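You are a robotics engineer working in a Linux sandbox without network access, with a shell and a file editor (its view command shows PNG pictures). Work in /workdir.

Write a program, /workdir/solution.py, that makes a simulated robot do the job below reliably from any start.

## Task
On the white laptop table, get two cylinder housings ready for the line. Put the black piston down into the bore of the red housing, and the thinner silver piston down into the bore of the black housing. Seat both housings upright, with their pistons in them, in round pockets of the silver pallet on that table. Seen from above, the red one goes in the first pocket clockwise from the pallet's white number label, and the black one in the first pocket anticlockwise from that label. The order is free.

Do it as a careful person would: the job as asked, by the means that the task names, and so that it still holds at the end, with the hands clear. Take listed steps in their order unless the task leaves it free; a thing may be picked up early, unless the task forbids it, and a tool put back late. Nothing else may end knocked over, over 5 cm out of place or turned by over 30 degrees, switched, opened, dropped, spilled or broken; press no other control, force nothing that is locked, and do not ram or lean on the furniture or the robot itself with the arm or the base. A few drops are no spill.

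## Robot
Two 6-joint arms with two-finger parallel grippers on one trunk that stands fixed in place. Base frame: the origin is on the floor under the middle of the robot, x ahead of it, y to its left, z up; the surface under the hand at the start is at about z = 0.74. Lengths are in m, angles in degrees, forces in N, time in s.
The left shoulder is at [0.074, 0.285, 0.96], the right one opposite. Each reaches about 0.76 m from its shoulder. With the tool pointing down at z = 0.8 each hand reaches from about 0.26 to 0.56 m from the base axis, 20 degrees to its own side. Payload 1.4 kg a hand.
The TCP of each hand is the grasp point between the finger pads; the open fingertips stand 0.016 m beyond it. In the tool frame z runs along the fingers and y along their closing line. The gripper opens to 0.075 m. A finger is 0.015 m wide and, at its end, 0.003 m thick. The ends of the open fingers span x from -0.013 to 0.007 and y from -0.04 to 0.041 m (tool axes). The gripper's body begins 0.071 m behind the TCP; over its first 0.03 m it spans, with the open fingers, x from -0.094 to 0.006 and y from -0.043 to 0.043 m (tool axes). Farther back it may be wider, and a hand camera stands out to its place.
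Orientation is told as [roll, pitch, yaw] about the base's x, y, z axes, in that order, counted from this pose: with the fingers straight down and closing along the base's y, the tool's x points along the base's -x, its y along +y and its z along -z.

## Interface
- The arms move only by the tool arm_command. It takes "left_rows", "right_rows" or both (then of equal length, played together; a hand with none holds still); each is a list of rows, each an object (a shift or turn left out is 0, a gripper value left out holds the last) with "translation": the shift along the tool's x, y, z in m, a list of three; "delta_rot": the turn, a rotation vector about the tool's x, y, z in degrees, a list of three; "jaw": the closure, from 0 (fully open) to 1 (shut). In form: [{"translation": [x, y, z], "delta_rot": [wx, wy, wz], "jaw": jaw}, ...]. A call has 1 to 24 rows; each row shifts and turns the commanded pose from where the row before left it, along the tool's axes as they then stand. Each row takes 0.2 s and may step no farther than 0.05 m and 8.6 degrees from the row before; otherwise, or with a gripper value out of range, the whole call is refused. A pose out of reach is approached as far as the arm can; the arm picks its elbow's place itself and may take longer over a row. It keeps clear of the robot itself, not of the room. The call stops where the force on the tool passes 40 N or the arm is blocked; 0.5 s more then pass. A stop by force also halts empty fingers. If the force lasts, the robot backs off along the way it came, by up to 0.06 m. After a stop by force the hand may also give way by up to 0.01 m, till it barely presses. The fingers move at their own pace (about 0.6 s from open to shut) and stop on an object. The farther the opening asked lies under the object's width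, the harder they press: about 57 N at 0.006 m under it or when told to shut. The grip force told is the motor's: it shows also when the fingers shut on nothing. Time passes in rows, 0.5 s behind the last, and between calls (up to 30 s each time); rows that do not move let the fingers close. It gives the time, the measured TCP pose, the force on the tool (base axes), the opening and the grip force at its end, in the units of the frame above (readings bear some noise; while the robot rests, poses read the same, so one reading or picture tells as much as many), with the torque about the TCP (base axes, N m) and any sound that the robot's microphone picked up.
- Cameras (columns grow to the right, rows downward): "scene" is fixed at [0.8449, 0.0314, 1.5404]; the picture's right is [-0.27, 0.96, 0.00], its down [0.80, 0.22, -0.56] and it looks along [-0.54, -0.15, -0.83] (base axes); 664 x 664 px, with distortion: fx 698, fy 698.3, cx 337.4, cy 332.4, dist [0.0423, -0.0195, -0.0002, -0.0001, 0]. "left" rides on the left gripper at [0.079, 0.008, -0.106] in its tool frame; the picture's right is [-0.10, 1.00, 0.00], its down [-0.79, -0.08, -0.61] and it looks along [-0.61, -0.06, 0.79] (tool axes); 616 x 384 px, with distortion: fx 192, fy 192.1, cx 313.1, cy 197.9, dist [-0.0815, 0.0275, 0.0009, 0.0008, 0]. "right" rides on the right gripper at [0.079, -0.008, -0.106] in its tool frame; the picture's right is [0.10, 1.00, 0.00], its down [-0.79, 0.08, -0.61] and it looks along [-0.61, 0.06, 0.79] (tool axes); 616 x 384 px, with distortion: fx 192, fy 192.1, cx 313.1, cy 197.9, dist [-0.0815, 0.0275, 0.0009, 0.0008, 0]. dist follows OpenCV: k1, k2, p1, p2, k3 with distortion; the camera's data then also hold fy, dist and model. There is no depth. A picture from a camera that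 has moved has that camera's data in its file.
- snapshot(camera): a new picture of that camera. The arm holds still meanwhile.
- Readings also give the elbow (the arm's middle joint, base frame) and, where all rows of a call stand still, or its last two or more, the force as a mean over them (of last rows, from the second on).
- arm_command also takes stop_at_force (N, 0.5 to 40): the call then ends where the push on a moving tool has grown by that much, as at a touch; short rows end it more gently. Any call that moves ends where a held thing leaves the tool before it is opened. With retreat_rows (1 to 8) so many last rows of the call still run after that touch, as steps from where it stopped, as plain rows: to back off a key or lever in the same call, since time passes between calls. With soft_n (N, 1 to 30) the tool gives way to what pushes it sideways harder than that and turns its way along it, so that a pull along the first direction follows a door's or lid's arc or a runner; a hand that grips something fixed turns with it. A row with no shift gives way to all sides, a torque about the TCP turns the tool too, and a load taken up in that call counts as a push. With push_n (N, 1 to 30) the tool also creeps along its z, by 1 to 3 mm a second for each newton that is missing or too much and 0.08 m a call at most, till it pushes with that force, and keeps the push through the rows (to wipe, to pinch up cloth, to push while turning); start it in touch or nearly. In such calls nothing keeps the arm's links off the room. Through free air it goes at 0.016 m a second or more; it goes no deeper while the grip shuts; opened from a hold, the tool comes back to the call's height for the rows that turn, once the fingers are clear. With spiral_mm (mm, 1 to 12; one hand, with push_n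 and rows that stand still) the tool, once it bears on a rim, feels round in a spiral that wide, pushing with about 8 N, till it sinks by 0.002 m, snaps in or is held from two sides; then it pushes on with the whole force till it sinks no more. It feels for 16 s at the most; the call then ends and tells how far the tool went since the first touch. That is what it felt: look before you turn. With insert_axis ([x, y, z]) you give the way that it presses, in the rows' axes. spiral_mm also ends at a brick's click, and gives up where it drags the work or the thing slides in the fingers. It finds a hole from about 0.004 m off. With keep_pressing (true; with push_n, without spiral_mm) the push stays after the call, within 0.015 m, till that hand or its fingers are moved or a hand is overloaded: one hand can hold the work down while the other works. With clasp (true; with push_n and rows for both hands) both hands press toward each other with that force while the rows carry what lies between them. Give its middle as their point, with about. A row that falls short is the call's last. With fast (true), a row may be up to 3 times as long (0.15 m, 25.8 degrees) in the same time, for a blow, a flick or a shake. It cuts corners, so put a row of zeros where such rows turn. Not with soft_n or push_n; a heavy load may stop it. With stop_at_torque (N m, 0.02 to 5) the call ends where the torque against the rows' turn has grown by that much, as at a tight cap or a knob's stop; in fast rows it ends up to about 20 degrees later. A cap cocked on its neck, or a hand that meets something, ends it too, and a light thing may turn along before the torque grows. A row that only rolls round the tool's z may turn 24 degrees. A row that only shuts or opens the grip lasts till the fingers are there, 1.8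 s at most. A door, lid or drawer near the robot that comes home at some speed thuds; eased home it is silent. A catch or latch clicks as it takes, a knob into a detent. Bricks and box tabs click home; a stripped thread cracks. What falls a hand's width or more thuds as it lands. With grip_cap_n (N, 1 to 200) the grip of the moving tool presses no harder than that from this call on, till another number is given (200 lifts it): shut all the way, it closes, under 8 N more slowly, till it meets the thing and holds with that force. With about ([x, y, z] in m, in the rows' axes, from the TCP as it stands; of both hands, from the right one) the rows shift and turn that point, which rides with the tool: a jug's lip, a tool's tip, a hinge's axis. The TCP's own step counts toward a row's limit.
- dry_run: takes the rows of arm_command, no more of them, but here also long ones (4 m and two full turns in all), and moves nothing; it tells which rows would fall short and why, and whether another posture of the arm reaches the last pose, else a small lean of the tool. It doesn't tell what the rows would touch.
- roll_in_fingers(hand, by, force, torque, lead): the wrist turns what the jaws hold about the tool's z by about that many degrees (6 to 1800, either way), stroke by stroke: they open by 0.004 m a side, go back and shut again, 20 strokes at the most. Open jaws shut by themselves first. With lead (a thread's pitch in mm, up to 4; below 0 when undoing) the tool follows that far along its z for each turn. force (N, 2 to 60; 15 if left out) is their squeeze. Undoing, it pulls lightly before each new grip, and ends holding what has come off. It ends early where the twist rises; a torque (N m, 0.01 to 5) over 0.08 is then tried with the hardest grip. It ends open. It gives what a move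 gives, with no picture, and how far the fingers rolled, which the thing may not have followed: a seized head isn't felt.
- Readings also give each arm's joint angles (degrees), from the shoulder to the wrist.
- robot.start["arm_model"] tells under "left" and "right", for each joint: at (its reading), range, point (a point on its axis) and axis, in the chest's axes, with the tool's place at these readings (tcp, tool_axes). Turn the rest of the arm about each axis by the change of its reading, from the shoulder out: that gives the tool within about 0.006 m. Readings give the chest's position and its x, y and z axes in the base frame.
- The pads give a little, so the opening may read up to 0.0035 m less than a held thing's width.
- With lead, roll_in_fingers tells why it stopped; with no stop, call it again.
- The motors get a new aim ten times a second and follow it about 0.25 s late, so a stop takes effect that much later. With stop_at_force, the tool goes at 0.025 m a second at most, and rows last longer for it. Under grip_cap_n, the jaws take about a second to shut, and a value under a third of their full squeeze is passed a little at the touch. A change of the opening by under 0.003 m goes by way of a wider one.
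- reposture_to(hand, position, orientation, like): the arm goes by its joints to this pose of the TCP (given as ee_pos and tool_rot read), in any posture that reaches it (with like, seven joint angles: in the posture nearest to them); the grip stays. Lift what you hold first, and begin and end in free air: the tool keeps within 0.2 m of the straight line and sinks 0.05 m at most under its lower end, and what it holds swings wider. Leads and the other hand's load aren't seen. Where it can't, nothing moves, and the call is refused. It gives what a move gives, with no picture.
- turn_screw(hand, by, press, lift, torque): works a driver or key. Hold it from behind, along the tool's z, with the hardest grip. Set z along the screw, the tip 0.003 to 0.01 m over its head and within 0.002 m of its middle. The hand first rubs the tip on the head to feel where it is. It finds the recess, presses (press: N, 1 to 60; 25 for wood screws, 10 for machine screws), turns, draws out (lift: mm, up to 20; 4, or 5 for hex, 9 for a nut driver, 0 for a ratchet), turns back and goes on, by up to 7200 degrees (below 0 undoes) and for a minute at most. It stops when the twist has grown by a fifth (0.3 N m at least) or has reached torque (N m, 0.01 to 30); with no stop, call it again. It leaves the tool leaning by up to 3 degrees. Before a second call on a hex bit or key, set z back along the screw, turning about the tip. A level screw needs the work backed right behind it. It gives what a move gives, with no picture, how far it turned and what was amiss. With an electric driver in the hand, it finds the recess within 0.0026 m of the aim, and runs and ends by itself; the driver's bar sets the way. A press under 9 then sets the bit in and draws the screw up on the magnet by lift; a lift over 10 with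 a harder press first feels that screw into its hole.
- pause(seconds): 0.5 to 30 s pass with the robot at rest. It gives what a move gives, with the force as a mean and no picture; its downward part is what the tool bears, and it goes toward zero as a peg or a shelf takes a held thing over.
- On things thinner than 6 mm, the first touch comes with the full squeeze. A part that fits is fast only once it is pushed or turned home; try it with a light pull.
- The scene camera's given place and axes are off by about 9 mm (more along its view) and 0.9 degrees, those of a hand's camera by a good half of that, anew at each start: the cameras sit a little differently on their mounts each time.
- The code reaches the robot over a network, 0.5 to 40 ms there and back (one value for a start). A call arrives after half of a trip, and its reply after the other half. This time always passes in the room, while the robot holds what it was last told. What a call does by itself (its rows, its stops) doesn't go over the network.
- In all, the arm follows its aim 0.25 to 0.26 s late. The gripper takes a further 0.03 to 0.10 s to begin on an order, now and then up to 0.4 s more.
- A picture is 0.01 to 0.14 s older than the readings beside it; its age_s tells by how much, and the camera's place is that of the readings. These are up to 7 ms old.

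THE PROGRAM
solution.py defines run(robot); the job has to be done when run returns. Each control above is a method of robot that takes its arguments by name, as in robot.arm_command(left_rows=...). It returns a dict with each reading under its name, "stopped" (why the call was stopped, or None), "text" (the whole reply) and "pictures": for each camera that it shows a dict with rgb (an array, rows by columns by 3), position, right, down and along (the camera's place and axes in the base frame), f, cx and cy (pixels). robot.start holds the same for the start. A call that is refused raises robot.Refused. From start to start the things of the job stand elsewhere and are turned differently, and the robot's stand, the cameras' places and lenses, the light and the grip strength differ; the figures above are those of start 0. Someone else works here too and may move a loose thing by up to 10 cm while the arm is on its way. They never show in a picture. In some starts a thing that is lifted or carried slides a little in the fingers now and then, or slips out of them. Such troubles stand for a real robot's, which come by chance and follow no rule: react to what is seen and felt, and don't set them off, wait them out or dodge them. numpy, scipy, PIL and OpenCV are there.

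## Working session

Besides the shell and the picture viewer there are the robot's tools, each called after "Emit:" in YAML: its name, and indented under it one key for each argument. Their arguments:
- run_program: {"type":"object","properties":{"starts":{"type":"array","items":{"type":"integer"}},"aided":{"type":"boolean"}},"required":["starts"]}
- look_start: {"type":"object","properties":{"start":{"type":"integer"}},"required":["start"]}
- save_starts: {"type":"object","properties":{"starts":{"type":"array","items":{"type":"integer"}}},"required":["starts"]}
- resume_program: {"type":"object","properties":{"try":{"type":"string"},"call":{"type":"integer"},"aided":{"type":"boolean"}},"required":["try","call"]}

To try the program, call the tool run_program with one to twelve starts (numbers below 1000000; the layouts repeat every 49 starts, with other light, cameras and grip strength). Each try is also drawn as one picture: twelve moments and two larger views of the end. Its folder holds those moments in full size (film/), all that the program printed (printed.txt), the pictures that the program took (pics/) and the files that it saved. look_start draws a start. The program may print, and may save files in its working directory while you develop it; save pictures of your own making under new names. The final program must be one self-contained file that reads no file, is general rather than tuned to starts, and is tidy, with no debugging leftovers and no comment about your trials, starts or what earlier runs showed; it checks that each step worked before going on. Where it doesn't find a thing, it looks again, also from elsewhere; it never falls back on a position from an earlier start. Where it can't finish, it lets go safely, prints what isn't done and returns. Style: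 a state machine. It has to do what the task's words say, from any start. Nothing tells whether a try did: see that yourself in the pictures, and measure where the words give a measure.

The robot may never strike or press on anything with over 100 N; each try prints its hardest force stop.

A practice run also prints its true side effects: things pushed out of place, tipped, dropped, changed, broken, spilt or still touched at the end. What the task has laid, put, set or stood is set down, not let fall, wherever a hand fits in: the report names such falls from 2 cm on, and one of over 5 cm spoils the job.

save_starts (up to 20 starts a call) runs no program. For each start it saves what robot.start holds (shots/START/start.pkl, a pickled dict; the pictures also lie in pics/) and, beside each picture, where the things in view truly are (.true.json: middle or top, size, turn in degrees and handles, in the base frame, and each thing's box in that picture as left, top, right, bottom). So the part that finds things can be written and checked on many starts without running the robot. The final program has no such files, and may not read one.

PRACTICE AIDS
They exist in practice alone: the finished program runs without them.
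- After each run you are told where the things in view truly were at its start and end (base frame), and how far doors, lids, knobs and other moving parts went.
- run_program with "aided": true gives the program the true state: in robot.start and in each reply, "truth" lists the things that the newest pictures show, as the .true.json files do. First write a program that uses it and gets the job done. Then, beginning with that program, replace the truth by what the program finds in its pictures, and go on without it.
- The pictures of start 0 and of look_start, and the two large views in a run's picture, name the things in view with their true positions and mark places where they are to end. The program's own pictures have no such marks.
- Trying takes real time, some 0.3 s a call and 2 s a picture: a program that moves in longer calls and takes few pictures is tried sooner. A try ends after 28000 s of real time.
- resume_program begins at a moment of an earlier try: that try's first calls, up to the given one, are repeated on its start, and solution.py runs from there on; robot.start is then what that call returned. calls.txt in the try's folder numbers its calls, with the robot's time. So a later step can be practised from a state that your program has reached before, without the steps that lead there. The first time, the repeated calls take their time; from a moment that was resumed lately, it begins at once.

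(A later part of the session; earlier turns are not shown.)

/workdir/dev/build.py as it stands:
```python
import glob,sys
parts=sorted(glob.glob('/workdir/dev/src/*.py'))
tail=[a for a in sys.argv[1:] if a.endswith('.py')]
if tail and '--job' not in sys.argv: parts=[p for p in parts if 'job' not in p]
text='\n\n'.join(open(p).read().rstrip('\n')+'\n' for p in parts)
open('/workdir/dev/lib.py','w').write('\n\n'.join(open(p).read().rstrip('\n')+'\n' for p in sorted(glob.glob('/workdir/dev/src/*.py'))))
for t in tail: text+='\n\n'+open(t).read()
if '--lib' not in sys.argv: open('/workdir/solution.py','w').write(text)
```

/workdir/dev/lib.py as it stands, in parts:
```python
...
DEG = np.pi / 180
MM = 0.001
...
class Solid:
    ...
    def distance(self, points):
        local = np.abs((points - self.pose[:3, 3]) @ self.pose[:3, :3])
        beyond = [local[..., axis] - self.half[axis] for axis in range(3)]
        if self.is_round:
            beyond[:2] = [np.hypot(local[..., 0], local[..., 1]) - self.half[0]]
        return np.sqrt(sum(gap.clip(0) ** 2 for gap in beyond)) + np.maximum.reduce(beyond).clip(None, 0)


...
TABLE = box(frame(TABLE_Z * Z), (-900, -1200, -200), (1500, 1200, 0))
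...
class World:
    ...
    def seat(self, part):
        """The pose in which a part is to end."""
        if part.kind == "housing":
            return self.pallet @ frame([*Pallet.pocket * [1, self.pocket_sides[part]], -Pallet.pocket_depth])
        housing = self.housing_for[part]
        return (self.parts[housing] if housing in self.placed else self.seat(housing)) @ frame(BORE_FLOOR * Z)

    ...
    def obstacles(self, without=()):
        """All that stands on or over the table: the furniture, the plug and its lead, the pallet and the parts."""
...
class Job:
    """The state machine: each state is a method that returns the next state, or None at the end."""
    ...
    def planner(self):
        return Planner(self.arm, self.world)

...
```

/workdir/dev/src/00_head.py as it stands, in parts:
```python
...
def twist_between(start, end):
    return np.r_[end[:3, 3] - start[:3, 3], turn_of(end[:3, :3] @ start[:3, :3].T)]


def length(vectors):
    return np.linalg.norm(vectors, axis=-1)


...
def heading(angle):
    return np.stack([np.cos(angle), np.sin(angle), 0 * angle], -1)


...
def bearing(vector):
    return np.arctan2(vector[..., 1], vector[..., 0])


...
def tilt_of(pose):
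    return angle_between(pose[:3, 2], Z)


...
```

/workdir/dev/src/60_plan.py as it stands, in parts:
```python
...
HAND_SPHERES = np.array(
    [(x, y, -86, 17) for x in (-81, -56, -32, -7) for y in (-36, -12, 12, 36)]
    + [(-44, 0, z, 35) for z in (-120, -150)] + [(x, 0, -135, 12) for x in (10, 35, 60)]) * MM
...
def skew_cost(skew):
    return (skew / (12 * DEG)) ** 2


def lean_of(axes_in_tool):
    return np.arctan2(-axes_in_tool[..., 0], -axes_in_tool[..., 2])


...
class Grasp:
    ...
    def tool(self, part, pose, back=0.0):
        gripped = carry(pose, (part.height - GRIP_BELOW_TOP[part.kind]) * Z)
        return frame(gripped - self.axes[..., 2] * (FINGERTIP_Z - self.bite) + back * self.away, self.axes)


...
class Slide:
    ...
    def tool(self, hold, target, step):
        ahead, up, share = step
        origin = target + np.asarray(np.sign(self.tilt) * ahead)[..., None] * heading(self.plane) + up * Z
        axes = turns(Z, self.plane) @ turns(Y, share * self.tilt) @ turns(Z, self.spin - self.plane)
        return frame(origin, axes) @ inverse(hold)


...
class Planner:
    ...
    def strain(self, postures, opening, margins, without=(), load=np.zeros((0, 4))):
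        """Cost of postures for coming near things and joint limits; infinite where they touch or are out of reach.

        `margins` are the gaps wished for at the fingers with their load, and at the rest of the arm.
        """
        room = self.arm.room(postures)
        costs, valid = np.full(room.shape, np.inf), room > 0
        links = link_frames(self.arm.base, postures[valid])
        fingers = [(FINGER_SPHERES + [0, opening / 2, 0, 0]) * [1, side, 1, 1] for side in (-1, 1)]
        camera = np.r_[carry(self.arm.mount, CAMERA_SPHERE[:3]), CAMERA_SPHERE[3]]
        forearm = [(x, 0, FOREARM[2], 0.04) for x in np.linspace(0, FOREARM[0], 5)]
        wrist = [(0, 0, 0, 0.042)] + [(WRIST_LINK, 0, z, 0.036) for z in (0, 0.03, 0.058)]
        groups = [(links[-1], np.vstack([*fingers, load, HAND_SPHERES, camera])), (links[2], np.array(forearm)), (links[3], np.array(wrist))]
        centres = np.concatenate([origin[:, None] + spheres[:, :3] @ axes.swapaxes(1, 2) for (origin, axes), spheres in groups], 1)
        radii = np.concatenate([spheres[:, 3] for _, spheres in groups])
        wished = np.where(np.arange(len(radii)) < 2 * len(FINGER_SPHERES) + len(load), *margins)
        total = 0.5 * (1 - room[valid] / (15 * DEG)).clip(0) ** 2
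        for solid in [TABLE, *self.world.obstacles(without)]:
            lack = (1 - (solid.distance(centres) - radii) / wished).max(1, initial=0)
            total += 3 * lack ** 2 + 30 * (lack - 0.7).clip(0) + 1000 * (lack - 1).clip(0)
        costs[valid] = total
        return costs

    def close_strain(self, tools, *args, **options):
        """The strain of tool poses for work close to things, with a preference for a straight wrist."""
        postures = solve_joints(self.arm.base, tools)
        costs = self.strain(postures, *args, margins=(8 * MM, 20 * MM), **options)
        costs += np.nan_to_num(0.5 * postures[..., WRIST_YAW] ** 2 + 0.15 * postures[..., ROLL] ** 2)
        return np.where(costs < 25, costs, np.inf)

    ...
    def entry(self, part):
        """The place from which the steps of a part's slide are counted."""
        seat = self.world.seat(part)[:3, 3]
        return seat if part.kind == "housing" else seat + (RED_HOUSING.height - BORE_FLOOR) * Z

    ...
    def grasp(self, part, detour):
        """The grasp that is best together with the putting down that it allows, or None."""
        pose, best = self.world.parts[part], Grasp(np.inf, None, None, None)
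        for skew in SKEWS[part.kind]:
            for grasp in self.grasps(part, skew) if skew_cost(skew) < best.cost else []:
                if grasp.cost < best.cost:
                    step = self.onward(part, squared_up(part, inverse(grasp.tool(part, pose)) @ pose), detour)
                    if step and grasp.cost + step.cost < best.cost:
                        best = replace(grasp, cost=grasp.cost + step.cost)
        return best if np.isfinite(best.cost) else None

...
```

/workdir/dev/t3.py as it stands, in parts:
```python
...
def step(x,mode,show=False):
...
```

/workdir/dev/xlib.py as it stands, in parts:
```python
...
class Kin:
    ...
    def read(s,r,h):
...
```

```bash
cd /workdir/dev; export OMP_NUM_THREADS=1; python - <<'E'
p='src/60_plan.py';s=open(p).read()
a=s.index('        groups = [(links[-1], np.vstack([*fingers');b=s.index('    def close_strain')
s=s[:a]+'''        groups = [(links[-1], np.vstack([*fingers, load]), margins[0]), (links[-1], np.vstack([HAND_SPHERES, camera]), margins[1]),
                  (links[2], np.array(forearm), margins[1]), (links[3], np.array(wrist), margins[1])]
        solids = [TABLE, *self.world.obstacles(without)]
        lack = np.zeros((len(solids), valid.sum()))
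        for (origins, axes), spheres, wished in groups:
            middle = spheres[:, :3].mean(0)
            size = (length(spheres[:, :3] - middle) + spheres[:, 3]).max()
            for solid, worst in zip(solids, lack):
                near = solid.distance(origins + axes @ middle) < size + wished
                gaps = solid.distance(origins[near, None] + spheres[:, :3] @ axes[near].swapaxes(1, 2)) - spheres[:, 3]
                worst[near] = np.maximum(worst[near], 1 - gaps.min(1) / wished)
        costs[valid] = np.sum(3 * lack ** 2 + 30 * (lack - 0.7).clip(0) + 1000 * (lack - 1).clip(0), 0)
        return costs + 0.5 * (1 - room / (15 * DEG)).clip(0) ** 2

'''+s[b:]
s=s.replace("if skew_cost(skew) < best.cost else []","if skew_cost(skew) + 1 < best.cost else []")
open(p,'w').write(s)
E
python build.py --lib; cat > dbg.py <<'E'
# ---- debugging tail
import pickle, time
np.set_printoptions(precision=1, suppress=True, linewidth=200)
LOG, TEXT, CUR = [], open('log.txt', 'w'), dict(t=0, truth=None, job=None, state='')
def say(*a): print(*a, file=TEXT, flush=True)
def keep(view, kind, **more):
    J = CUR['job']
    LOG.append(dict(k='look', n=sum(e['k'] == 'look' for e in LOG), kind=kind, state=CUR['state'], part=str(J.part), rgb=view.rgb.astype(np.uint8), t=CUR['t'],
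                    view={k: x for k, x in vars(view).items() if k not in ('rgb', 'light', 'smoothed')}, parts={str(p): x for p, x in J.world.parts.items()},
                    pallet=J.world.pallet, cell=J.world.cell, hold=J.hold, truth=CUR['truth'], placed=[str(p) for p in J.world.placed], **more))
    say('    look', LOG[-1]['n'], kind)
class Spy:
    def __init__(s, robot): s.r = robot; s.start = robot.start; s.Refused = robot.Refused; s.calls = 0
    def __getattr__(s, name):
        def call(**k):
            r = getattr(s.r, name)(**k); s.calls += 1
            CUR['t'] = r.get('time_s', CUR['t']); CUR['truth'] = r.get('truth', CUR['truth']); CUR['reply'] = r
            if name == 'arm_command':
                side = 'left' if 'left_rows' in k else 'right'
                LOG.append(dict(k='cmd', call=s.calls, state=CUR['state'], rows=len(k[side + '_rows']), t=CUR['t'], f=r[side + '_contact_force'], pos=r[side + '_ee_pos'], w=r[side + '_width']))
                if r['stopped'] or 'out of reach' in r['text'] or 'sound' in r['text']: say('    STOP/SOUND', r['stopped'], [l for l in r['text'].split('\n') if 'reach' in l or 'sound' in l], r[side + '_contact_force'])
            return r
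        return call
def wrap(cls, name, after=None, before=None):
    f = getattr(cls, name)
    def g(self, *a, **k):
        b = before and before(self, *a, **k)
        r = f(self, *a, **k)
        if after: after(r, b, self, *a, **k)
        return r
    g.__name__ = name; setattr(cls, name, g)
wrap(Arm, 'look', lambda v, b, A: keep(v, A.side, read=A.read, width=A.width, mount=A.mount, offsets=A.offsets, tool=A.tool, doubt=A.doubt.copy(), shoulder=A.shoulder))
wrap(Job, 'scene_view', lambda v, b, J: keep(v, 'scene'))
def state_before(J, name):
    CUR['state'] = name; say(f"{CUR['t']:6.1f} c{J.robot.calls} {name} {J.part} {J.arm.side[0]} w{J.arm.width/MM:.1f} q{(J.arm.read/DEG).round()} cpu{time.process_time():.0f}")
    if name == 'approach':
        T = J.grasp.tool(J.part, J.world.parts[J.part]); ax = J.world.parts[J.part][:3, 2]
        say(f'    grasp cost {J.grasp.cost:.1f} lean {lean_of(ax@T[:3,:3])/DEG:.0f} skew {np.arcsin(ax@T[:3,1])/DEG:.0f} bite {J.grasp.bite/MM:.0f} away {J.grasp.away} at {J.world.parts[J.part][:3,3]/MM} tilt {tilt_of(J.world.parts[J.part])/DEG:.0f}')
    if name == 'grip': say('    grasp error (tool)', (J.arm.tool[:3, 3] - J.grasp.tool(J.part, J.world.parts[J.part])[:3, 3]) @ J.arm.tool[:3, :3] / MM)
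    if name == 'insert': say(f'    slide cost {J.step.cost:.1f} tilt {J.step.tilt/DEG:.0f} off', off(J))
def off(J):
    u = heading(J.step.plane); return np.array([u, np.cross(Z, u), Z]) @ ((J.arm.tool @ J.hold)[:3, 3] - J.planner.entry(J.part)) / MM
for n in 'survey choose calibrate find_pallet search approach grip lift carry align insert inspect put_aside recover give_up finish'.split():
    wrap(Job, n, before=functools.partial(state_before, name=n))
wrap(Arm, 'travel', lambda r, b, A, *a, **k: CUR['state'] == 'insert' and CUR['job'].hold is not None and say('    slid to', off(CUR['job']), CUR['reply'][A.side + '_contact_force']))
wrap(Arm, 'nudge', lambda r, b, A, *a: say('    nudged', off(CUR['job'])))
wrap(Arm, 'find_mount', lambda r, b, A, v: say('    mount', r, A.mount[:3, 3] / MM))
wrap(Arm, 'correct', lambda r, b, A, v, fit, truth, known, noise: say(f'    correct sup {fit.support:.2f} ev {fit.evidence:.0f} dev', (twist_between(fit.pose, truth) * np.r_[[1e3] * 3, [57.3] * 3])[known], 'offs', A.offsets * np.r_[[57.3] * 6, 1e3, 1e3]))
wrap(Observer, 'pallet', lambda r, b, O, *a: say('    pallet', r, 'moved', (twist_between(b, O.world.pallet) * np.r_[[1e3] * 3, [57.3] * 3])[[0, 1, 5]]), lambda O, *a: O.world.pallet)
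wrap(Observer, 'part', lambda r, b, O, v, p, *a, **k: say('    part', r, 'moved', (O.world.parts[p][:3, 3] - b[:3, 3]) / MM, f'tilt {tilt_of(O.world.parts[p])/DEG:.0f}'), lambda O, v, p, *a, **k: O.world.parts[p])
wrap(Observer, 'hold', lambda r, b, O, v, p, h: say('    hold', r[:3, 3] / MM, f'lean {lean_of(r[:3,2])/DEG:.1f} change', (r[:3, 3] - h[:3, 3]) / MM, f'{(lean_of(r[:3,2])-lean_of(h[:3,2]))/DEG:.1f}', 'KEPT' if r is h else ''))
wrap(Observer, 'housing_seated', lambda r, b, O, v, p, *a: say('    housing', r, (O.world.parts[p][:3, 3] - O.world.seat(p)[:3, 3]) / MM, f'tilt {tilt_of(O.world.parts[p])/DEG:.1f}'))
wrap(Observer, 'piston_seated', lambda r, b, O, v, p: say('    piston', r, CUR['shift']))
def spy_fn(name, after):
    f = globals()[name]
    def g(*a, **k):
        r = f(*a, **k); after(r, *a, **k); return r
    globals()[name] = g
spy_fn('best_shift', lambda r, v, sh, g, s: isinstance(sh, RodEnd) and CUR.update(shift=((r[0][:3, 3] - g[:3, 3]) / MM, round(float(r[1]), 1))))
spy_fn('fit_part', lambda r, v, p, g, *a, **k: CUR['state'] not in ('survey', 'search') and say(f'      fit {p} x{len(g)}', r and f'sup {r.support:.2f} seen {r.seen:.2f} ev {r.evidence:.0f} z {r.pose[2,3]/MM:.1f} tilt {tilt_of(r.pose)/DEG:.1f}'))
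spy_fn('discover', lambda r, v, W, p, *a: say('    discover', p, r, r and W.parts[p][:3, 3] / MM, r and round(tilt_of(W.parts[p]) / DEG)))
spy_fn('search_pallet', lambda r, *a: say(f'    search_pallet {r.support:.2f}', r.pose[:3, 3] / MM, round(bearing(r.pose[:3, 0]) / DEG)))
def run(robot):
    J = CUR['job'] = Job(Spy(robot))
    try: J.run()
    except Exception:
        import traceback; say(traceback.format_exc()); raise
    finally: pickle.dump(LOG, open('log.pkl', 'wb'))
E
python build.py dbg.py --job; (python sim.py 0 > o0.txt 2>&1 & python sim.py 1 > o1.txt 2>&1; wait); sort -n o0.txt o1.txt | cut -c1-200
```

```text
 0 |bh c0.9 l15 |rh c0.8 l-0 |sp c0.0 l35 |bp c0.0 l35 | rows 433 gap 16 inspect:fing:16 12s
 1 |rh c0.9 l15 |bh c1.0 l15 |bp c0.0 l35 |sp c0.0 l30 | rows 417 gap 16 inspect:fing:18 8s
 2 |rh c0.9 l15 |bh c0.8 l-0 |bp c0.0 l35 |sp c0.1 l30 | rows 399 gap 16 inspect:fing:18 10s
 3 |rh c1.2 l25 |bh c0.8 l5 |bp c0.3 l50 |sp c0.0 l35 | rows 460 gap 16 inspect:fing:18 8s
 4 |bh c0.8 l-0 |rh c2.0 l35 |sp c0.0 l35 |bp c0.4 l40 | rows 452 gap 13 inspect:fing:5 10s
 5 |bh c0.8 l0 |rh c0.8 l5 |bp c0.1 l40 NONE silver piston | rows 326 gap 15 inspect:fing:17 16s
 6 |bh c1.2 l25 |rh c1.0 l20 |sp c0.1 l40 |bp c0.0 l35 | rows 443 gap 15 approach:fing:2 11s
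 7 |bh c1.7 l40 |rh c1.8 l45 |sp c1.3 l45 t12 |bp c0.0 l40 | rows 440 gap 17 inspect:fing:18 25s
 8 |bh c1.1 l15 |rh c0.9 l10 |sp c4.2 l50 sk-16 |bp c0.3 l50 | rows 468 gap 5 approach:fing:2 16s
 9 |rh c0.9 l15 |bh c1.9 l-10 |bp c0.0 l30 |sp c1.2 l-0 | rows 457 gap 10 carry:fing:5 14s
10 |rh c0.9 l10 |bh c0.9 l-0 |bp c0.0 l35 |sp c0.0 l35 | rows 432 gap 16 inspect:fing:18 9s
11 |rh c1.6 l40 |bh c1.4 l20 |bp c0.6 l50 |sp c0.0 l35 | rows 457 gap 17 inspect:fing:18 5s
12 |rh c0.9 l10 |bh c9.7 l-75 DOWN |bh c0.8 l-0 |bp c0.0 l35 |sp c0.0 l35 | rows 504 gap 17 inspect:fing:18 19s
13 |bh c0.8 l5 |rh c1.0 l20 |sp c0.0 l35 |bp c0.0 l35 | rows 423 gap 16 inspect:fing:18 6s
14 |rh c1.6 l40 |bh c0.8 l5 |bp c0.0 l35 |sp c0.0 l35 | rows 417 gap 16 inspect:fing:16 9s
15 |rh c1.8 l45 |bhL c3.0 l55 |bpL c0.3 l50 |sp c1.2 l45 | rows 622 gap 8 approach:fing:2 36s
16 |rh c1.0 l20 |bh c0.8 l-0 |bp c0.0 l35 |sp c0.0 l35 | rows 408 gap 16 inspect:fing:18 9s
17 |bh c0.9 l10 |rh c0.8 l-0 |sp c9.6 l-20 sk-8 BLIND t-14 |bp c0.0 l35 | rows 434 gap 7 approach:fing:2 13s
18 |bh c0.9 l-0 |rh c1.0 l20 |sp c0.0 l35 |bp c0.0 l35 | rows 415 gap 8 approach:fing:2 7s
19 |bh c1.3 l30 |rh c1.0 l20 |sp c0.1 l40 |bp c0.2 l45 | rows 431 gap 16 inspect:fing:18 5s
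20 |rh c1.2 l25 |bh c1.1 l-0 |bp c0.0 l35 |sp c0.1 l35 | rows 435 gap 16 inspect:fing:16 6s
21 |bh c1.0 l20 |rh c1.2 l25 |sp c0.0 l35 |bp c0.0 l40 | rows 433 gap 16 inspect:fing:18 7s
22 |rh c0.8 l-0 |bh c0.9 l-0 |bp c0.1 l30 |sp c0.1 l35 | rows 440 gap 15 inspect:fing:16 10s
23 |bh c1.1 l20 |rh c0.8 l5 |sp c0.0 l35 |bp c0.1 l45 | rows 408 gap 16 inspect:fing:18 6s
24 |bh c1.0 l20 |rh c0.9 l10 |sp c0.0 l35 |bp c2.6 l50 sk-8 b | rows 375 gap 16 inspect:fing:18 8s
25 |bh c1.2 l25 |rh c0.8 l-0 |sp c0.1 l40 |bp c0.0 l35 | rows 425 gap 16 inspect:fing:18 8s
26 |rh c1.0 l20 |bh c0.8 l-0 |bp c0.0 l35 |sp c0.0 l35 | rows 431 gap 16 inspect:fing:16 10s
27 |bh c0.9 l5 |rh c1.2 l25 |sp c0.0 l35 |bp c0.0 l35 | rows 396 gap 16 inspect:fing:18 7s
28 |bh c0.8 l5 |rh c0.9 l10 |sp c0.0 l35 |bp c0.0 l35 | rows 396 gap 16 inspect:fing:18 6s
29 |bh c1.3 l30 |rh c1.5 l35 |sp c0.5 l40 t12 |bp c0.0 l40 | rows 434 gap 17 inspect:fing:18 8s
30 |bh c1.8 l40 |rh c1.2 l25 |sp c0.6 l45 t12 |bp c0.0 l40 | rows 430 gap 16 inspect:fing:18 17s
31 |bh c1.7 l35 |rh c1.2 l25 |sp c1.0 l45 t12 |bp c7.6 l55 sk-25 b | rows 429 gap 16 inspect:fing:18 20s
32 |bh c0.8 l5 |rh c1.3 l25 |sp c0.0 l35 |bp c0.1 l25 | rows 407 gap 16 inspect:fing:16 7s
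33 |bh c1.0 l20 |rh c0.9 l10 |sp c0.0 l35 |bp c0.0 l40 | rows 430 gap 16 inspect:fing:18 7s
34 |rh c1.0 l20 |bh c0.8 l-0 |bp c0.0 l35 |sp c0.0 l35 | rows 460 gap 16 inspect:fing:16 8s
35 |rh c0.8 l5 |bh c0.9 l5 |bp c0.0 l35 |sp c0.0 l35 | rows 421 gap 17 inspect:fing:18 11s
36 |bh c0.8 l-0 |rh c1.1 l20 |sp c0.0 l35 |bp c0.0 l35 | rows 379 gap 16 inspect:fing:18 5s
37 |rh c1.5 l-0 |bh c0.9 l-0 |bp c0.4 l30 |sp c0.0 l35 | rows 469 gap 10 inspect:fing:5 18s
38 |bhL c1.0 l20 |rhL c1.2 l25 |bpL c0.0 l35 NONE silver piston | rows 367 gap 16 inspect:fing:17 8s
39 |rh c0.8 l5 |bh c0.8 l-0 |bp c0.0 l35 |sp c0.0 l35 | rows 420 gap 16 inspect:fing:16 11s
40 |rh c1.3 l30 |bh c0.9 l10 |bp c0.0 l35 |sp c0.0 l35 | rows 463 gap 16 inspect:fing:18 6s
41 |rh c1.0 l20 |bh c0.8 l-0 |bp c0.0 l40 |sp c0.0 l35 | rows 414 gap 16 inspect:fing:18 6s
42 |bh c1.9 l40 |rh c1.5 l35 |sp c12.5 l-35 sk-8 BLIND DOWN |sp c0.6 l45 t12 |bp c3.8 l50 sk-16 b | rows 506 gap -1 approach:fing:2 35s
43 |rh c1.0 l20 |bh c0.8 l-0 |bp c0.0 l40 |sp c19.5 l-20 sk-25 BLIND t-14 | rows 488 gap 1 approach:fing:2 13s
44 |bh c1.6 l25 sk-8 |rh c1.2 l25 |sp c1.3 l40 sk-8 |bp c0.0 l35 | rows 450 gap 12 approach:fing:2 25s
45 |bh c0.8 l5 |rh c0.8 l-0 |sp c0.0 l35 |bp c0.0 l35 | rows 364 gap 17 inspect:fing:18 11s
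46 |rh c1.2 l25 |bh c0.8 l5 |bp c0.1 l45 |sp c16.6 l-20 sk-25 BLIND t-14 | rows 471 gap 2 approach:fing:2 12s
47 |rh c1.3 l30 |bh c0.8 l5 |bp c0.1 l45 |sp c16.4 l-25 sk-25 b BLIND t-14 | rows 463 gap 3 approach:fing:2 10s
48 |bh c0.9 l15 |rh c1.6 l35 |sp c0.0 l35 |bp c0.5 l50 | rows 426 gap 16 inspect:fing:16 7s
```

Emit:
run_program:
  starts: [0,2,26,35]
  aided: true

```text
start 0: the program ran to its end; ended at 787 s after 390 calls; force stops 0; side effects: none; picture: runs/012_start0/film.png
truly, at the start (base frame, m): large piston middle [0.654, -0.234, 0.752], turned -20.0 degrees; housing red top [0.497, -0.279, 0.743], turned -120.0 degrees; small piston middle [0.449, -0.339, 0.752], turned -133.0 degrees; housing black top [0.462, -0.214, 0.743], turned -99.0 degrees; large-bore housing middle [0.497, -0.279, 0.752], turned -130.0 degrees; fourth pocket of pallet 04 top [0.367, -0.044, 0.777], turned -20.0 degrees; small-bore housing middle [0.462, -0.214, 0.752], turned -5.0 degrees; second pocket of pallet 04 top [0.405, 0.061, 0.777], turned -20.0 degrees; carrier pallet middle [0.354, 0.021, 0.76], turned -20.0 degrees; network plug tab middle [0.308, -0.285, 0.765], turned to -0.0 degrees (shut 0.0, open 18.0); network plug middle [0.309, -0.285, 0.754], turned -137.0 degrees; laptop middle [0.192, -0.448, 0.752], turned -137.0 degrees; network lead middle [0.479, -0.116, 0.745]; large-bore housing middle [0.481, -0.41, 0.752], turned 135.0 degrees; laptop lid middle [0.323, -0.588, 0.869], turned to 125.1 degrees (shut 0.0, open 135.0)
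truly, at the end (base frame, m): large piston middle [0.654, -0.234, 0.752], turned -20.0 degrees; housing red top [0.388, -0.076, 0.78], turned -103.0 degrees; small piston middle [0.45, -0.221, 0.752], turned -93.0 degrees; housing black top [0.424, 0.03, 0.78], turned -62.0 degrees; large-bore housing middle [0.388, -0.076, 0.789], turned -113.0 degrees; fourth pocket of pallet 04 top [0.389, -0.076, 0.777], turned -18.0 degrees; small-bore housing middle [0.424, 0.03, 0.789], turned 32.0 degrees; second pocket of pallet 04 top [0.424, 0.03, 0.777], turned -18.0 degrees; laptop lid middle [0.323, -0.588, 0.869], turned to 125.1 degrees (shut 0.0, open 135.0); laptop middle [0.192, -0.448, 0.752], turned -137.0 degrees; network plug tab middle [0.308, -0.285, 0.765], turned to -0.0 degrees (shut 0.0, open 18.0); network plug middle [0.309, -0.285, 0.754], turned -137.0 degrees; large-bore housing middle [0.481, -0.41, 0.752], turned 135.0 degrees
truly, parts that move: network plug tab turns from 0 (shut) to 18 (open) degrees: -0 at the start, -0 to -0 on the way, -0 at the end; laptop lid turns from 0 (shut) to 135 (open) degrees: 125.1 at the start, 125.1 to 125.1 on the way, 125.1 at the end; air pressure knob turns from 0 (shut) to 240 (open) degrees: 180 at the start, 180 to 180 on the way, 180 at the end
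approach: row 3 steps farther than a row can; nothing moved
approach: row 3 steps farther than a row can; nothing moved
approach: row 3 steps farther than a row can; nothing moved
approach: row 3 steps farther than a row can; nothing moved
approach: row 3 steps farther than a row can; nothing moved
approach: row 3 steps farther than a row can; nothing moved
approach: row 3 steps farther than a row can; nothing moved
approach: row 3 steps farther than a row can; nothing moved
approach: row 3 steps farther than a row can; nothing moved
search: out of reach
find_pallet: out of reach
Not done: the black housing is not in its place.
Not done: the black piston is not in its place.
Not done: the silver piston is not in its place.

start 2: the program ran to its end; ended at 477 s after 241 calls; force stops 0; side effects: none; picture: runs/012_start2/film.png
truly, at the start (base frame, m): large piston middle [0.548, -0.223, 0.752], turned -164.0 degrees; housing red top [0.595, -0.26, 0.743], turned -135.0 degrees; small piston middle [0.577, -0.308, 0.752], turned -83.0 degrees; housing black top [0.474, -0.179, 0.743], turned 41.0 degrees; large-bore housing middle [0.595, -0.26, 0.752], turned -145.0 degrees; fourth pocket of pallet 04 top [0.374, -0.008, 0.777], turned 136.0 degrees; small-bore housing middle [0.474, -0.179, 0.752], turned 135.0 degrees; second pocket of pallet 04 top [0.296, -0.088, 0.777], turned 136.0 degrees; network plug tab middle [0.344, -0.25, 0.765], turned to -0.0 degrees (shut 0.0, open 18.0); network plug middle [0.344, -0.25, 0.754], turned -137.0 degrees; carrier pallet middle [0.359, -0.072, 0.76], turned 136.0 degrees; laptop middle [0.228, -0.413, 0.752], turned -137.0 degrees; laptop lid middle [0.358, -0.553, 0.869], turned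 to 125.1 degrees (shut 0.0, open 135.0); large-bore housing middle [0.516, -0.375, 0.752], turned 135.0 degrees; network lead middle [0.514, -0.081, 0.745]
truly, at the end (base frame, m): large piston middle [0.375, -0.009, 0.792], turned -131.0 degrees; housing red top [0.374, -0.009, 0.78], turned -97.0 degrees; small piston middle [0.482, -0.288, 0.752], turned -75.0 degrees; housing black top [0.297, -0.088, 0.78], turned 54.0 degrees; large-bore housing middle [0.374, -0.009, 0.789], turned -107.0 degrees; fourth pocket of pallet 04 top [0.374, -0.008, 0.777], turned 136.0 degrees; small-bore housing middle [0.297, -0.088, 0.789], turned 148.0 degrees; second pocket of pallet 04 top [0.297, -0.088, 0.777], turned 136.0 degrees; laptop lid middle [0.358, -0.553, 0.869], turned to 125.1 degrees (shut 0.0, open 135.0); laptop middle [0.228, -0.413, 0.752], turned -137.0 degrees; network plug tab middle [0.344, -0.25, 0.765], turned to -0.0 degrees (shut 0.0, open 18.0); network plug middle [0.344, -0.25, 0.754], turned -137.0 degrees
truly, parts that move: network plug tab turns from 0 (shut) to 18 (open) degrees: -0 at the start, -0 to -0 on the way, -0 at the end; laptop lid turns from 0 (shut) to 135 (open) degrees: 125.1 at the start, 125.1 to 125.1 on the way, 125.1 at the end; air pressure knob turns from 0 (shut) to 240 (open) degrees: 180 at the start, 180 to 180 on the way, 180 at the end
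the black housing is not seated
search: out of reach
search: out of reach
Not done: the black housing is not in its place.
Not done: the silver piston is not in its place.

start 26: the program ran to its end; ended at 536 s after 281 calls; force stops 10, the hardest at 40 N; side effects: housing black tipped; picture: runs/012_start26/film.png
truly, at the start (base frame, m): large piston middle [0.552, -0.148, 0.752], turned -54.0 degrees; housing red top [0.501, -0.161, 0.743], turned 58.0 degrees; small piston middle [0.542, -0.261, 0.752], turned 71.0 degrees; housing black top [0.464, -0.105, 0.743], turned -106.0 degrees; large-bore housing middle [0.501, -0.161, 0.752], turned 48.0 degrees; fourth pocket of pallet 04 top [0.366, 0.121, 0.777], turned 130.0 degrees; small-bore housing middle [0.464, -0.105, 0.752], turned -12.0 degrees; second pocket of pallet 04 top [0.281, 0.05, 0.777], turned 130.0 degrees; carrier pallet middle [0.345, 0.059, 0.76], turned 130.0 degrees; network plug tab middle [0.308, -0.215, 0.765], turned to -0.0 degrees (shut 0.0, open 18.0); network plug middle [0.309, -0.214, 0.754], turned -137.0 degrees; network lead middle [0.479, -0.046, 0.745]; laptop middle [0.192, -0.378, 0.752], turned -137.0 degrees; large-bore housing middle [0.481, -0.339, 0.752], turned 135.0 degrees; laptop lid middle [0.323, -0.518, 0.869], turned to 125.1 degrees (shut 0.0, open 135.0); air pressure knob middle [0.751, 0.126, 0.943], turned to 180.0 degrees (shut 0.0, open 240.0)
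truly, at the end (base frame, m): large piston middle [0.367, 0.121, 0.792], turned -19.0 degrees; housing red top [0.367, 0.122, 0.78], turned 124.0 degrees; small piston middle [0.508, -0.189, 0.752], turned 82.0 degrees; housing black top [0.57, -0.258, 0.76], turned -110.0 degrees; large-bore housing middle [0.367, 0.122, 0.789], turned 114.0 degrees; fourth pocket of pallet 04 top [0.366, 0.121, 0.777], turned 130.0 degrees; small-bore housing middle [0.561, -0.255, 0.76], turned 70.0 degrees; second pocket of pallet 04 top [0.281, 0.05, 0.777], turned 130.0 degrees; laptop lid middle [0.323, -0.518, 0.869], turned to 125.1 degrees (shut 0.0, open 135.0); laptop middle [0.192, -0.378, 0.752], turned -137.0 degrees; network plug tab middle [0.308, -0.215, 0.765], turned to -0.0 degrees (shut 0.0, open 18.0); network plug middle [0.309, -0.214, 0.754], turned -137.0 degrees; large-bore housing middle [0.481, -0.339, 0.752], turned 135.0 degrees
truly, parts that move: network plug tab turns from 0 (shut) to 18 (open) degrees: -0 at the start, -0 to -0 on the way, -0 at the end; laptop lid turns from 0 (shut) to 135 (open) degrees: 125.1 at the start, 125.1 to 125.1 on the way, 125.1 at the end; air pressure knob turns from 0 (shut) to 240 (open) degrees: 180 at the start, 180 to 180 on the way, 180 at the end
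the red housing is not seated
insert: stopped in row 12 (right hand): the force on the tool passed its limit at 40 N (the readings are from after the stop); the commanded pose is now the measured one
the red housing is not seated
approach: stopped in row 2 (right hand): the force on the tool passed its limit at 40 N (the readings are from after the stop); the commanded pose is now the measured one
approach: stopped in row 3 (right hand): the force on the tool passed its limit at 40 N (the readings are from after the stop); the commanded pose is now the measured one
approach: stopped in row 1 (right hand): the force on the tool passed its limit at 40 N (the readings are from after the stop); the commanded pose is now the measured one
approach: stopped in row 2 (right hand): the force on the tool passed its limit at 40 N (the readings are from after the stop); the commanded pose is now the measured one
approach: stopped in row 2 (right hand): the force on the tool passed its limit at 40 N (the readings are from after the stop); the commanded pose is now the measured one
approach: stopped in row 2 (right hand): the force on the tool passed its limit at 40 N (the readings are from after the stop); the commanded pose is now the measured one
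approach: stopped in row 3 (right hand): the force on the tool passed its limit at 40 N (the readings are from after the stop); the commanded pose is now the measured one
approach: stopped in row 3 (right hand): the force on the tool passed its limit at 40 N (the readings are from after the stop); the commanded pose is now the measured one
approach: stopped in row 2 (right hand): the force on the tool passed its limit at 40 N (the readings are from after the stop); the commanded pose is now the measured one
Not done: the black housing is not in its place.
Not done: the silver piston is not in its place.

start 35: the program ran to its end; ended at 962 s after 517 calls; force stops 0; side effects: none; picture: runs/012_start35/film.png
truly, at the start (base frame, m): large piston middle [0.612, -0.346, 0.752], turned -111.0 degrees; housing red top [0.557, -0.273, 0.743], turned -88.0 degrees; small piston middle [0.52, -0.32, 0.752], turned 149.0 degrees; housing black top [0.468, -0.226, 0.743], turned -126.0 degrees; large-bore housing middle [0.557, -0.273, 0.752], turned -98.0 degrees; fourth pocket of pallet 04 top [0.393, 0.02, 0.777], turned 174.0 degrees; small-bore housing middle [0.468, -0.226, 0.752], turned -32.0 degrees; second pocket of pallet 04 top [0.382, -0.091, 0.777], turned 174.0 degrees; network plug tab middle [0.379, -0.285, 0.765], turned to -0.0 degrees (shut 0.0, open 18.0); network plug middle [0.379, -0.285, 0.754], turned -137.0 degrees; laptop middle [0.263, -0.448, 0.752], turned -137.0 degrees; carrier pallet middle [0.421, -0.04, 0.76], turned 174.0 degrees; laptop lid middle [0.394, -0.588, 0.869], turned to 125.1 degrees (shut 0.0, open 135.0); large-bore housing middle [0.552, -0.41, 0.752], turned 135.0 degrees; network lead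 middle [0.549, -0.116, 0.745]
truly, at the end (base frame, m): large piston middle [0.401, 0.024, 0.792], turned -57.0 degrees; housing red top [0.401, 0.025, 0.78], turned -85.0 degrees; small piston middle [0.456, -0.277, 0.752], turned 115.0 degrees; housing black top [0.392, -0.085, 0.78], turned -111.0 degrees; large-bore housing middle [0.401, 0.025, 0.789], turned -95.0 degrees; fourth pocket of pallet 04 top [0.401, 0.026, 0.777], turned 176.0 degrees; small-bore housing middle [0.392, -0.085, 0.789], turned -17.0 degrees; second pocket of pallet 04 top [0.393, -0.085, 0.777], turned 176.0 degrees; laptop lid middle [0.394, -0.588, 0.868], turned to 125.2 degrees (shut 0.0, open 135.0); laptop middle [0.263, -0.448, 0.752], turned -137.0 degrees; network plug tab middle [0.379, -0.285, 0.765], turned to -0.0 degrees (shut 0.0, open 18.0); network plug middle [0.379, -0.285, 0.754], turned -137.0 degrees
truly, parts that move: network plug tab turns from 0 (shut) to 18 (open) degrees: -0 at the start, -0 to -0 on the way, -0 at the end; laptop lid turns from 0 (shut) to 135 (open) degrees: 125.1 at the start, 125.1 to 125.2 on the way, 125.2 at the end; air pressure knob turns from 0 (shut) to 240 (open) degrees: 180 at the start, 180 to 180 on the way, 180 at the end
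the red housing is not seated
the black housing is not seated
Not done: the black housing is not in its place.
Not done: the silver piston is not in its place.
```

```bash
cd /workdir/runs; head -150 012_start2/log.txt | cut -c1-190
```

```text
   0.0 c0 survey None r w75.1 q[  1.   4. 111.  65.  -0.   1.] cpu1
    look 0 scene
    search_pallet 0.71 [344.  -55.8 782.5] 137
    discover red housing True [ 581.7 -240.2  740. ] 0
    discover black housing True [ 460.4 -161.3  740. ] 0
    discover silver housing True [ 504.9 -356.   740. ] 0
    discover black piston True [ 534.4 -203.9  740. ] 0
    discover silver piston True [ 564.8 -289.1  740. ] 0
   6.8 c3 choose None r w75.1 q[-29. -25.  94.  70.   1.   0.] cpu16
   6.8 c3 calibrate red housing r w75.1 q[-29. -25.  94.  70.   1.   0.] cpu17
    look 1 right
    mount True [  74.5  -13.2 -100.1]
    search_pallet 0.73 [356.3 -68.2 781.3] 135
    correct sup 0.73 ev 231 dev [-12.3  12.3  -0.3  -1.1  -0.1   1.4] offs [ 2.1  0.2  0.   0.5  0.9  0.7 -3.8  7.6]
    look 2 right
    search_pallet 0.76 [346.1 -54.7 780.5] 136
    correct sup 0.76 ev 248 dev [-2.1 -1.1  0.5 -0.4 -0.3  0.2] offs [ 2.  -0.5  0.7  0.4  1.2  0.2 -5.2 10.4]
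    look 3 right
    search_pallet 0.71 [342.9 -55.7 782.9] 137
    correct sup 0.71 ev 206 dev [ 1.1 -0.1 -1.9  0.2  0.1 -0.4] offs [ 1.4 -0.1  0.5  0.2  1.   0.1 -6.9 11.3]
  38.6 c12 choose red housing r w75.1 q[ 42.  34.  90.  50.  -1. -15.] cpu19
  38.6 c12 approach red housing r w75.1 q[ 42.  34.  90.  50.  -1. -15.] cpu20
    grasp cost 0.9 lean 15 skew 0 bite 6 away [0. 0. 1.] at [ 581.7 -240.2  740. ] tilt 0
    look 4 right
      fit red housing x1 sup 0.63 seen 1.00 ev 46 z 738.6 tilt 0.9
      fit red housing x50 sup 0.63 seen 1.00 ev 46 z 738.8 tilt 0.8
    correct sup 0.63 ev 46 dev [1.7] offs [ 1.4 -0.3  0.4  0.2  1.   0.1 -6.8 11.3]
    part True moved [4.5 2.  0. ] tilt 0
      fit black piston x1 sup 0.73 seen 1.00 ev 24 z 739.1 tilt 0.9
      fit silver piston x1 sup 0.41 seen 1.00 ev 18 z 736.1 tilt 2.0
    look 5 right
      fit red housing x1 sup 0.57 seen 1.00 ev 41 z 740.5 tilt 1.1
    correct sup 0.57 ev 41 dev [-0.2] offs [ 1.4 -0.3  0.4  0.2  1.   0.1 -6.8 11.3]
    part True moved [-0.3  1.1  0. ] tilt 0
    look 6 right
      fit red housing x1 sup 0.53 seen 1.00 ev 37 z 740.2 tilt 1.3
    correct sup 0.53 ev 37 dev [0.3] offs [ 1.4 -0.3  0.4  0.2  1.   0.1 -6.8 11.3]
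    part True moved [-0.3  1.1  0. ] tilt 0
  54.2 c22 grip red housing r w58.0 q[ 4. 69. 47. 49. -1. -0.] cpu22
    grasp error (tool) [ 1.3 -1.8  0.8]
  57.4 c25 lift red housing r w39.3 q[ 4. 69. 46. 50. -1. -0.] cpu22
    look 7 right
    hold [ 1.7  0.3 23.5] lean 13.1 change [-1.7  0.3  0.4] -1.9 
  58.9 c27 carry red housing r w39.8 q[ 4. 66. 41. 58. -1. -0.] cpu22
  63.8 c28 align red housing r w39.2 q[43. 44. 78. 53. -1. -0.] cpu22
    look 8 right
    hold [ 3.1  0.2 25.7] lean 11.9 change [ 1.4 -0.1  2.2] -1.2 
    correct sup 0.68 ev 122 dev [-1.7 -0.3  0.3] offs [ 1.4 -0.1  0.6  0.2  0.9  0.1 -6.7 11.4]
    pallet True moved [-0.7 -0.1 -0.3]
    look 9 right
    hold [ 2.5 -0.  26.4] lean 11.6 change [-0.6 -0.2  0.7] -0.3 
    correct sup 0.65 ev 109 dev [0.4 0.  0.2] offs [ 1.4 -0.3  0.8  0.2  0.9  0.1 -6.5 11.6]
    pallet True moved [-0.7  0.4  0.2]
  68.1 c32 insert red housing r w39.2 q[43. 46. 77. 52. -1. -0.] cpu24
    slide cost 2.0 tilt 8 off [-3.4 -1.3 14.8]
    nudged [-3.1 -0.2 15.9]
    slid to [1.9 0.2 2.1] [-7.1, -7.6, 1.6]
    slid to [ 2.3  0.1 -0.4] [6.6, 5.6, 1.1]
  78.6 c38 inspect red housing r w58.1 q[43. 38. 86. 44. -1. -0.] cpu24
    look 10 right
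    correct sup 0.67 ev 82 dev [ 0.6 -0.1  0.2] offs [ 1.4 -0.2  0.6  0.5  0.8  0.2 -6.7 11.2]
    pallet True moved [-0.9 -0.4 -0.2]
      fit red housing x8 sup 0.46 seen 1.00 ev 28 z 776.9 tilt 1.2
    housing True [0.8 0.4 0. ] tilt 0.0
  79.9 c40 choose red housing r w58.1 q[45. 38. 85. 41. -1.  1.] cpu25
  79.9 c40 approach black housing r w58.1 q[45. 38. 85. 41. -1.  1.] cpu27
    grasp cost 0.8 lean -0 skew 0 bite 6 away [0. 0. 1.] at [ 460.4 -161.3  740. ] tilt 0
    look 11 right
      fit black housing x1 sup 0.77 seen 1.00 ev 56 z 741.1 tilt 1.4
      fit black housing x50 sup 0.77 seen 1.00 ev 56 z 741.3 tilt 1.5
    correct sup 0.77 ev 56 dev [-0.6] offs [ 1.4 -0.1  0.6  0.5  0.8  0.2 -6.8 11.2]
    part True moved [-2.5  0.3  0. ] tilt 0
      fit black piston x1 None
    look 12 right
      fit black housing x1 sup 0.73 seen 1.00 ev 54 z 739.4 tilt 1.4
    correct sup 0.73 ev 54 dev [1.1] offs [ 1.4 -0.3  0.7  0.5  0.8  0.2 -6.6 11.3]
    part True moved [0.5 1.7 0. ] tilt 0
    look 13 right
      fit black housing x1 sup 0.63 seen 1.00 ev 44 z 739.8 tilt 1.5
    correct sup 0.63 ev 44 dev [0.7] offs [ 1.5 -0.4  0.9  0.4  0.8  0.2 -6.3 11.5]
    part True moved [0.4 0.2 0. ] tilt 0
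  94.2 c49 grip black housing r w58.1 q[16. 56. 71. 52. -1.  0.] cpu29
    grasp error (tool) [-0.8 -0.5 -1.5]
  97.7 c52 lift black housing r w38.9 q[16. 56. 70. 53. -1.  0.] cpu29
    look 14 right
    hold [ 2.7 -0.1 28.8] lean -1.1 change [-0.2 -0.1 -0.5] -1.4 
  99.3 c54 carry black housing r w38.9 q[16. 52. 66. 61. -1.  0.] cpu29
 102.7 c55 align black housing r w38.9 q[42. 35. 94. 59. -1. -0.] cpu29
    look 15 right
    hold [ 2.6 -0.  28.8] lean -1.3 change [-0.1  0.   0. ] -0.2 
    correct sup 0.79 ev 128 dev [-1.   0.3 -0.4] offs [ 1.5 -0.3  0.9 -0.2  0.9  0.2 -6.2 11.5]
    pallet True moved [ 1.4 -1.6  0.1]
    look 16 right
    hold [ 2.6 -0.1 28.9] lean -1.0 change [ 0.1 -0.1  0. ] 0.3 
    correct sup 0.72 ev 104 dev [-0.2 -0.1  0.1] offs [ 1.5 -0.3  0.8 -0.1  0.9  0.2 -6.3 11.5]
    pallet True moved [-0.1 -1.  -0.1]
 107.2 c59 insert black housing r w38.9 q[42. 37. 96. 56. -1. -0.] cpu31
    slide cost 0.4 tilt 8 off [-5.3  1.  13.3]
    nudged [-4.3  0.1 13. ]
    slid to [-0.   0.1  3.1] [-6.0, -4.6, 3.5]
    slid to [ 1.  -0.6  2.8] [4.5, 4.4, 0.7]
 118.5 c65 inspect black housing r w58.0 q[ 42.  26. 103.  51.  -0.  -0.] cpu31
    look 17 right
    correct sup 0.77 ev 142 dev [ 1.  -0.5  0.1] offs [ 1.4  0.1  0.1  0.7  1.  -0.2 -7.4 11.3]
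    pallet True moved [0.8 1.9 0.4]
      fit black housing x8 sup 0.51 seen 1.00 ev 32 z 779.1 tilt 4.5
    housing False [-0.3 -1.3  2.1] tilt 4.5
    look 18 right
    correct sup 0.70 ev 142 dev [ 0.9 -0.2 -0.1] offs [ 1.3  0.3 -0.4  1.   1.2 -0.3 -8.  11.1]
    pallet True moved [ 1.5  0.1 -0.1]
      fit black housing x8 sup 0.49 seen 1.00 ev 31 z 779.0 tilt 3.9
    housing False [-0.1 -1.1  2. ] tilt 3.9
    look 19 right
    correct sup 0.76 ev 147 dev [-0.6  0.2  0.1] offs [ 1.3  0.5 -0.5  0.9  1.  -0.4 -8.2 11.1]
    pallet True moved [ 0.1 -0.4  0.1]
      fit black housing x8 sup 0.53 seen 1.00 ev 33 z 779.8 tilt 4.6
    housing False [-0.3 -1.4  2.8] tilt 4.6
 126.1 c71 choose black housing r w58.0 q[ 44.  26. 105.  42.  -1.   2.] cpu34
 126.1 c71 approach black housing r w58.0 q[ 44.  26. 105.  42.  -1.   2.] cpu36
    grasp cost 0.9 lean 0 skew 0 bite 6 away [-0.  0.  1.] at [282.4 -75.5 779.8] tilt 5
    look 20 right
    correct sup 0.74 ev 131 dev [-0.3  0.1  0. ] offs [ 1.3  0.5 -0.5  0.9  0.9 -0.5 -8.2 11.1]
    pallet True moved [-1.1  0.2  0.2]
      fit black housing x1 sup 0.57 seen 1.00 ev 37 z 781.5 tilt 4.4
    part True moved [-1.3 -0.4  1.7] tilt 4
    look 21 right
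    correct sup 0.72 ev 110 dev [ 0.5  0.  -0. ] offs [ 1.3  0.3 -0.4  0.9  0.9 -0.5 -8.1 11.2]
    pallet True moved [ 0.5 -0.7 -0.1]
      fit black housing x1 sup 0.47 seen 1.00 ev 27 z 780.3 tilt 4.3
    part True moved [ 0.7 -0.5 -1.2] tilt 4
    look 22 right
    correct sup 0.69 ev 99 dev [-0.2  0.1 -0.2] offs [ 1.3  0.5 -0.6  0.9  0.9 -0.5 -8.3 11.1]
    pallet True moved [ 0.5  0.7 -0.1]
      fit black housing x1 sup 0.41 seen 1.00 ev 21 z 779.6 tilt 4.1
    part True moved [ 0.6  1.1 -0.7] tilt 4
 138.9 c80 grip black housing r w58.0 q[ 44.  33. 105.  45.   1. -11.] cpu38
    grasp error (tool) [ 1.  -0.2  1.6]
 142.5 c83 lift black housing r w39.0 q[ 44.  33. 105.  45.   1. -11.] cpu38
    look 23 right
    hold [-0.8  0.1 23.9] lean -0.1 change [-0.3  0.1  0.3] -0.0 
 144.1 c85 carry black housing r w39.0 q[ 44.  28. 100.  55.   1. -11.] cpu38
 146.1 c86 align black housing r w39.0 q[42. 33. 98. 56. -1. -0.] cpu39
    look 24 right
    hold [-0.8  0.1 23.9] lean -0.3 change [-0.1  0.   0.1] -0.2 
    correct sup 0.77 ev 119 dev [-0.7  0.4 -0.2] offs [ 1.3  0.6 -0.8  0.6  0.9 -0.8 -8.5 11.1]
    pallet True moved [-0.4  1.7  0.3]
    look 25 right
    hold [-0.2  0.1 24. ] lean 4.9 change [0.7 0.  0.1] 5.2 
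    correct sup 0.71 ev 105 dev [ 0.2 -0.2 -0. ] offs [ 1.3  0.5 -0.6  0.6  0.9 -0.6 -8.3 11.2]
    pallet True moved [-0.7 -0.1  0.1]
```

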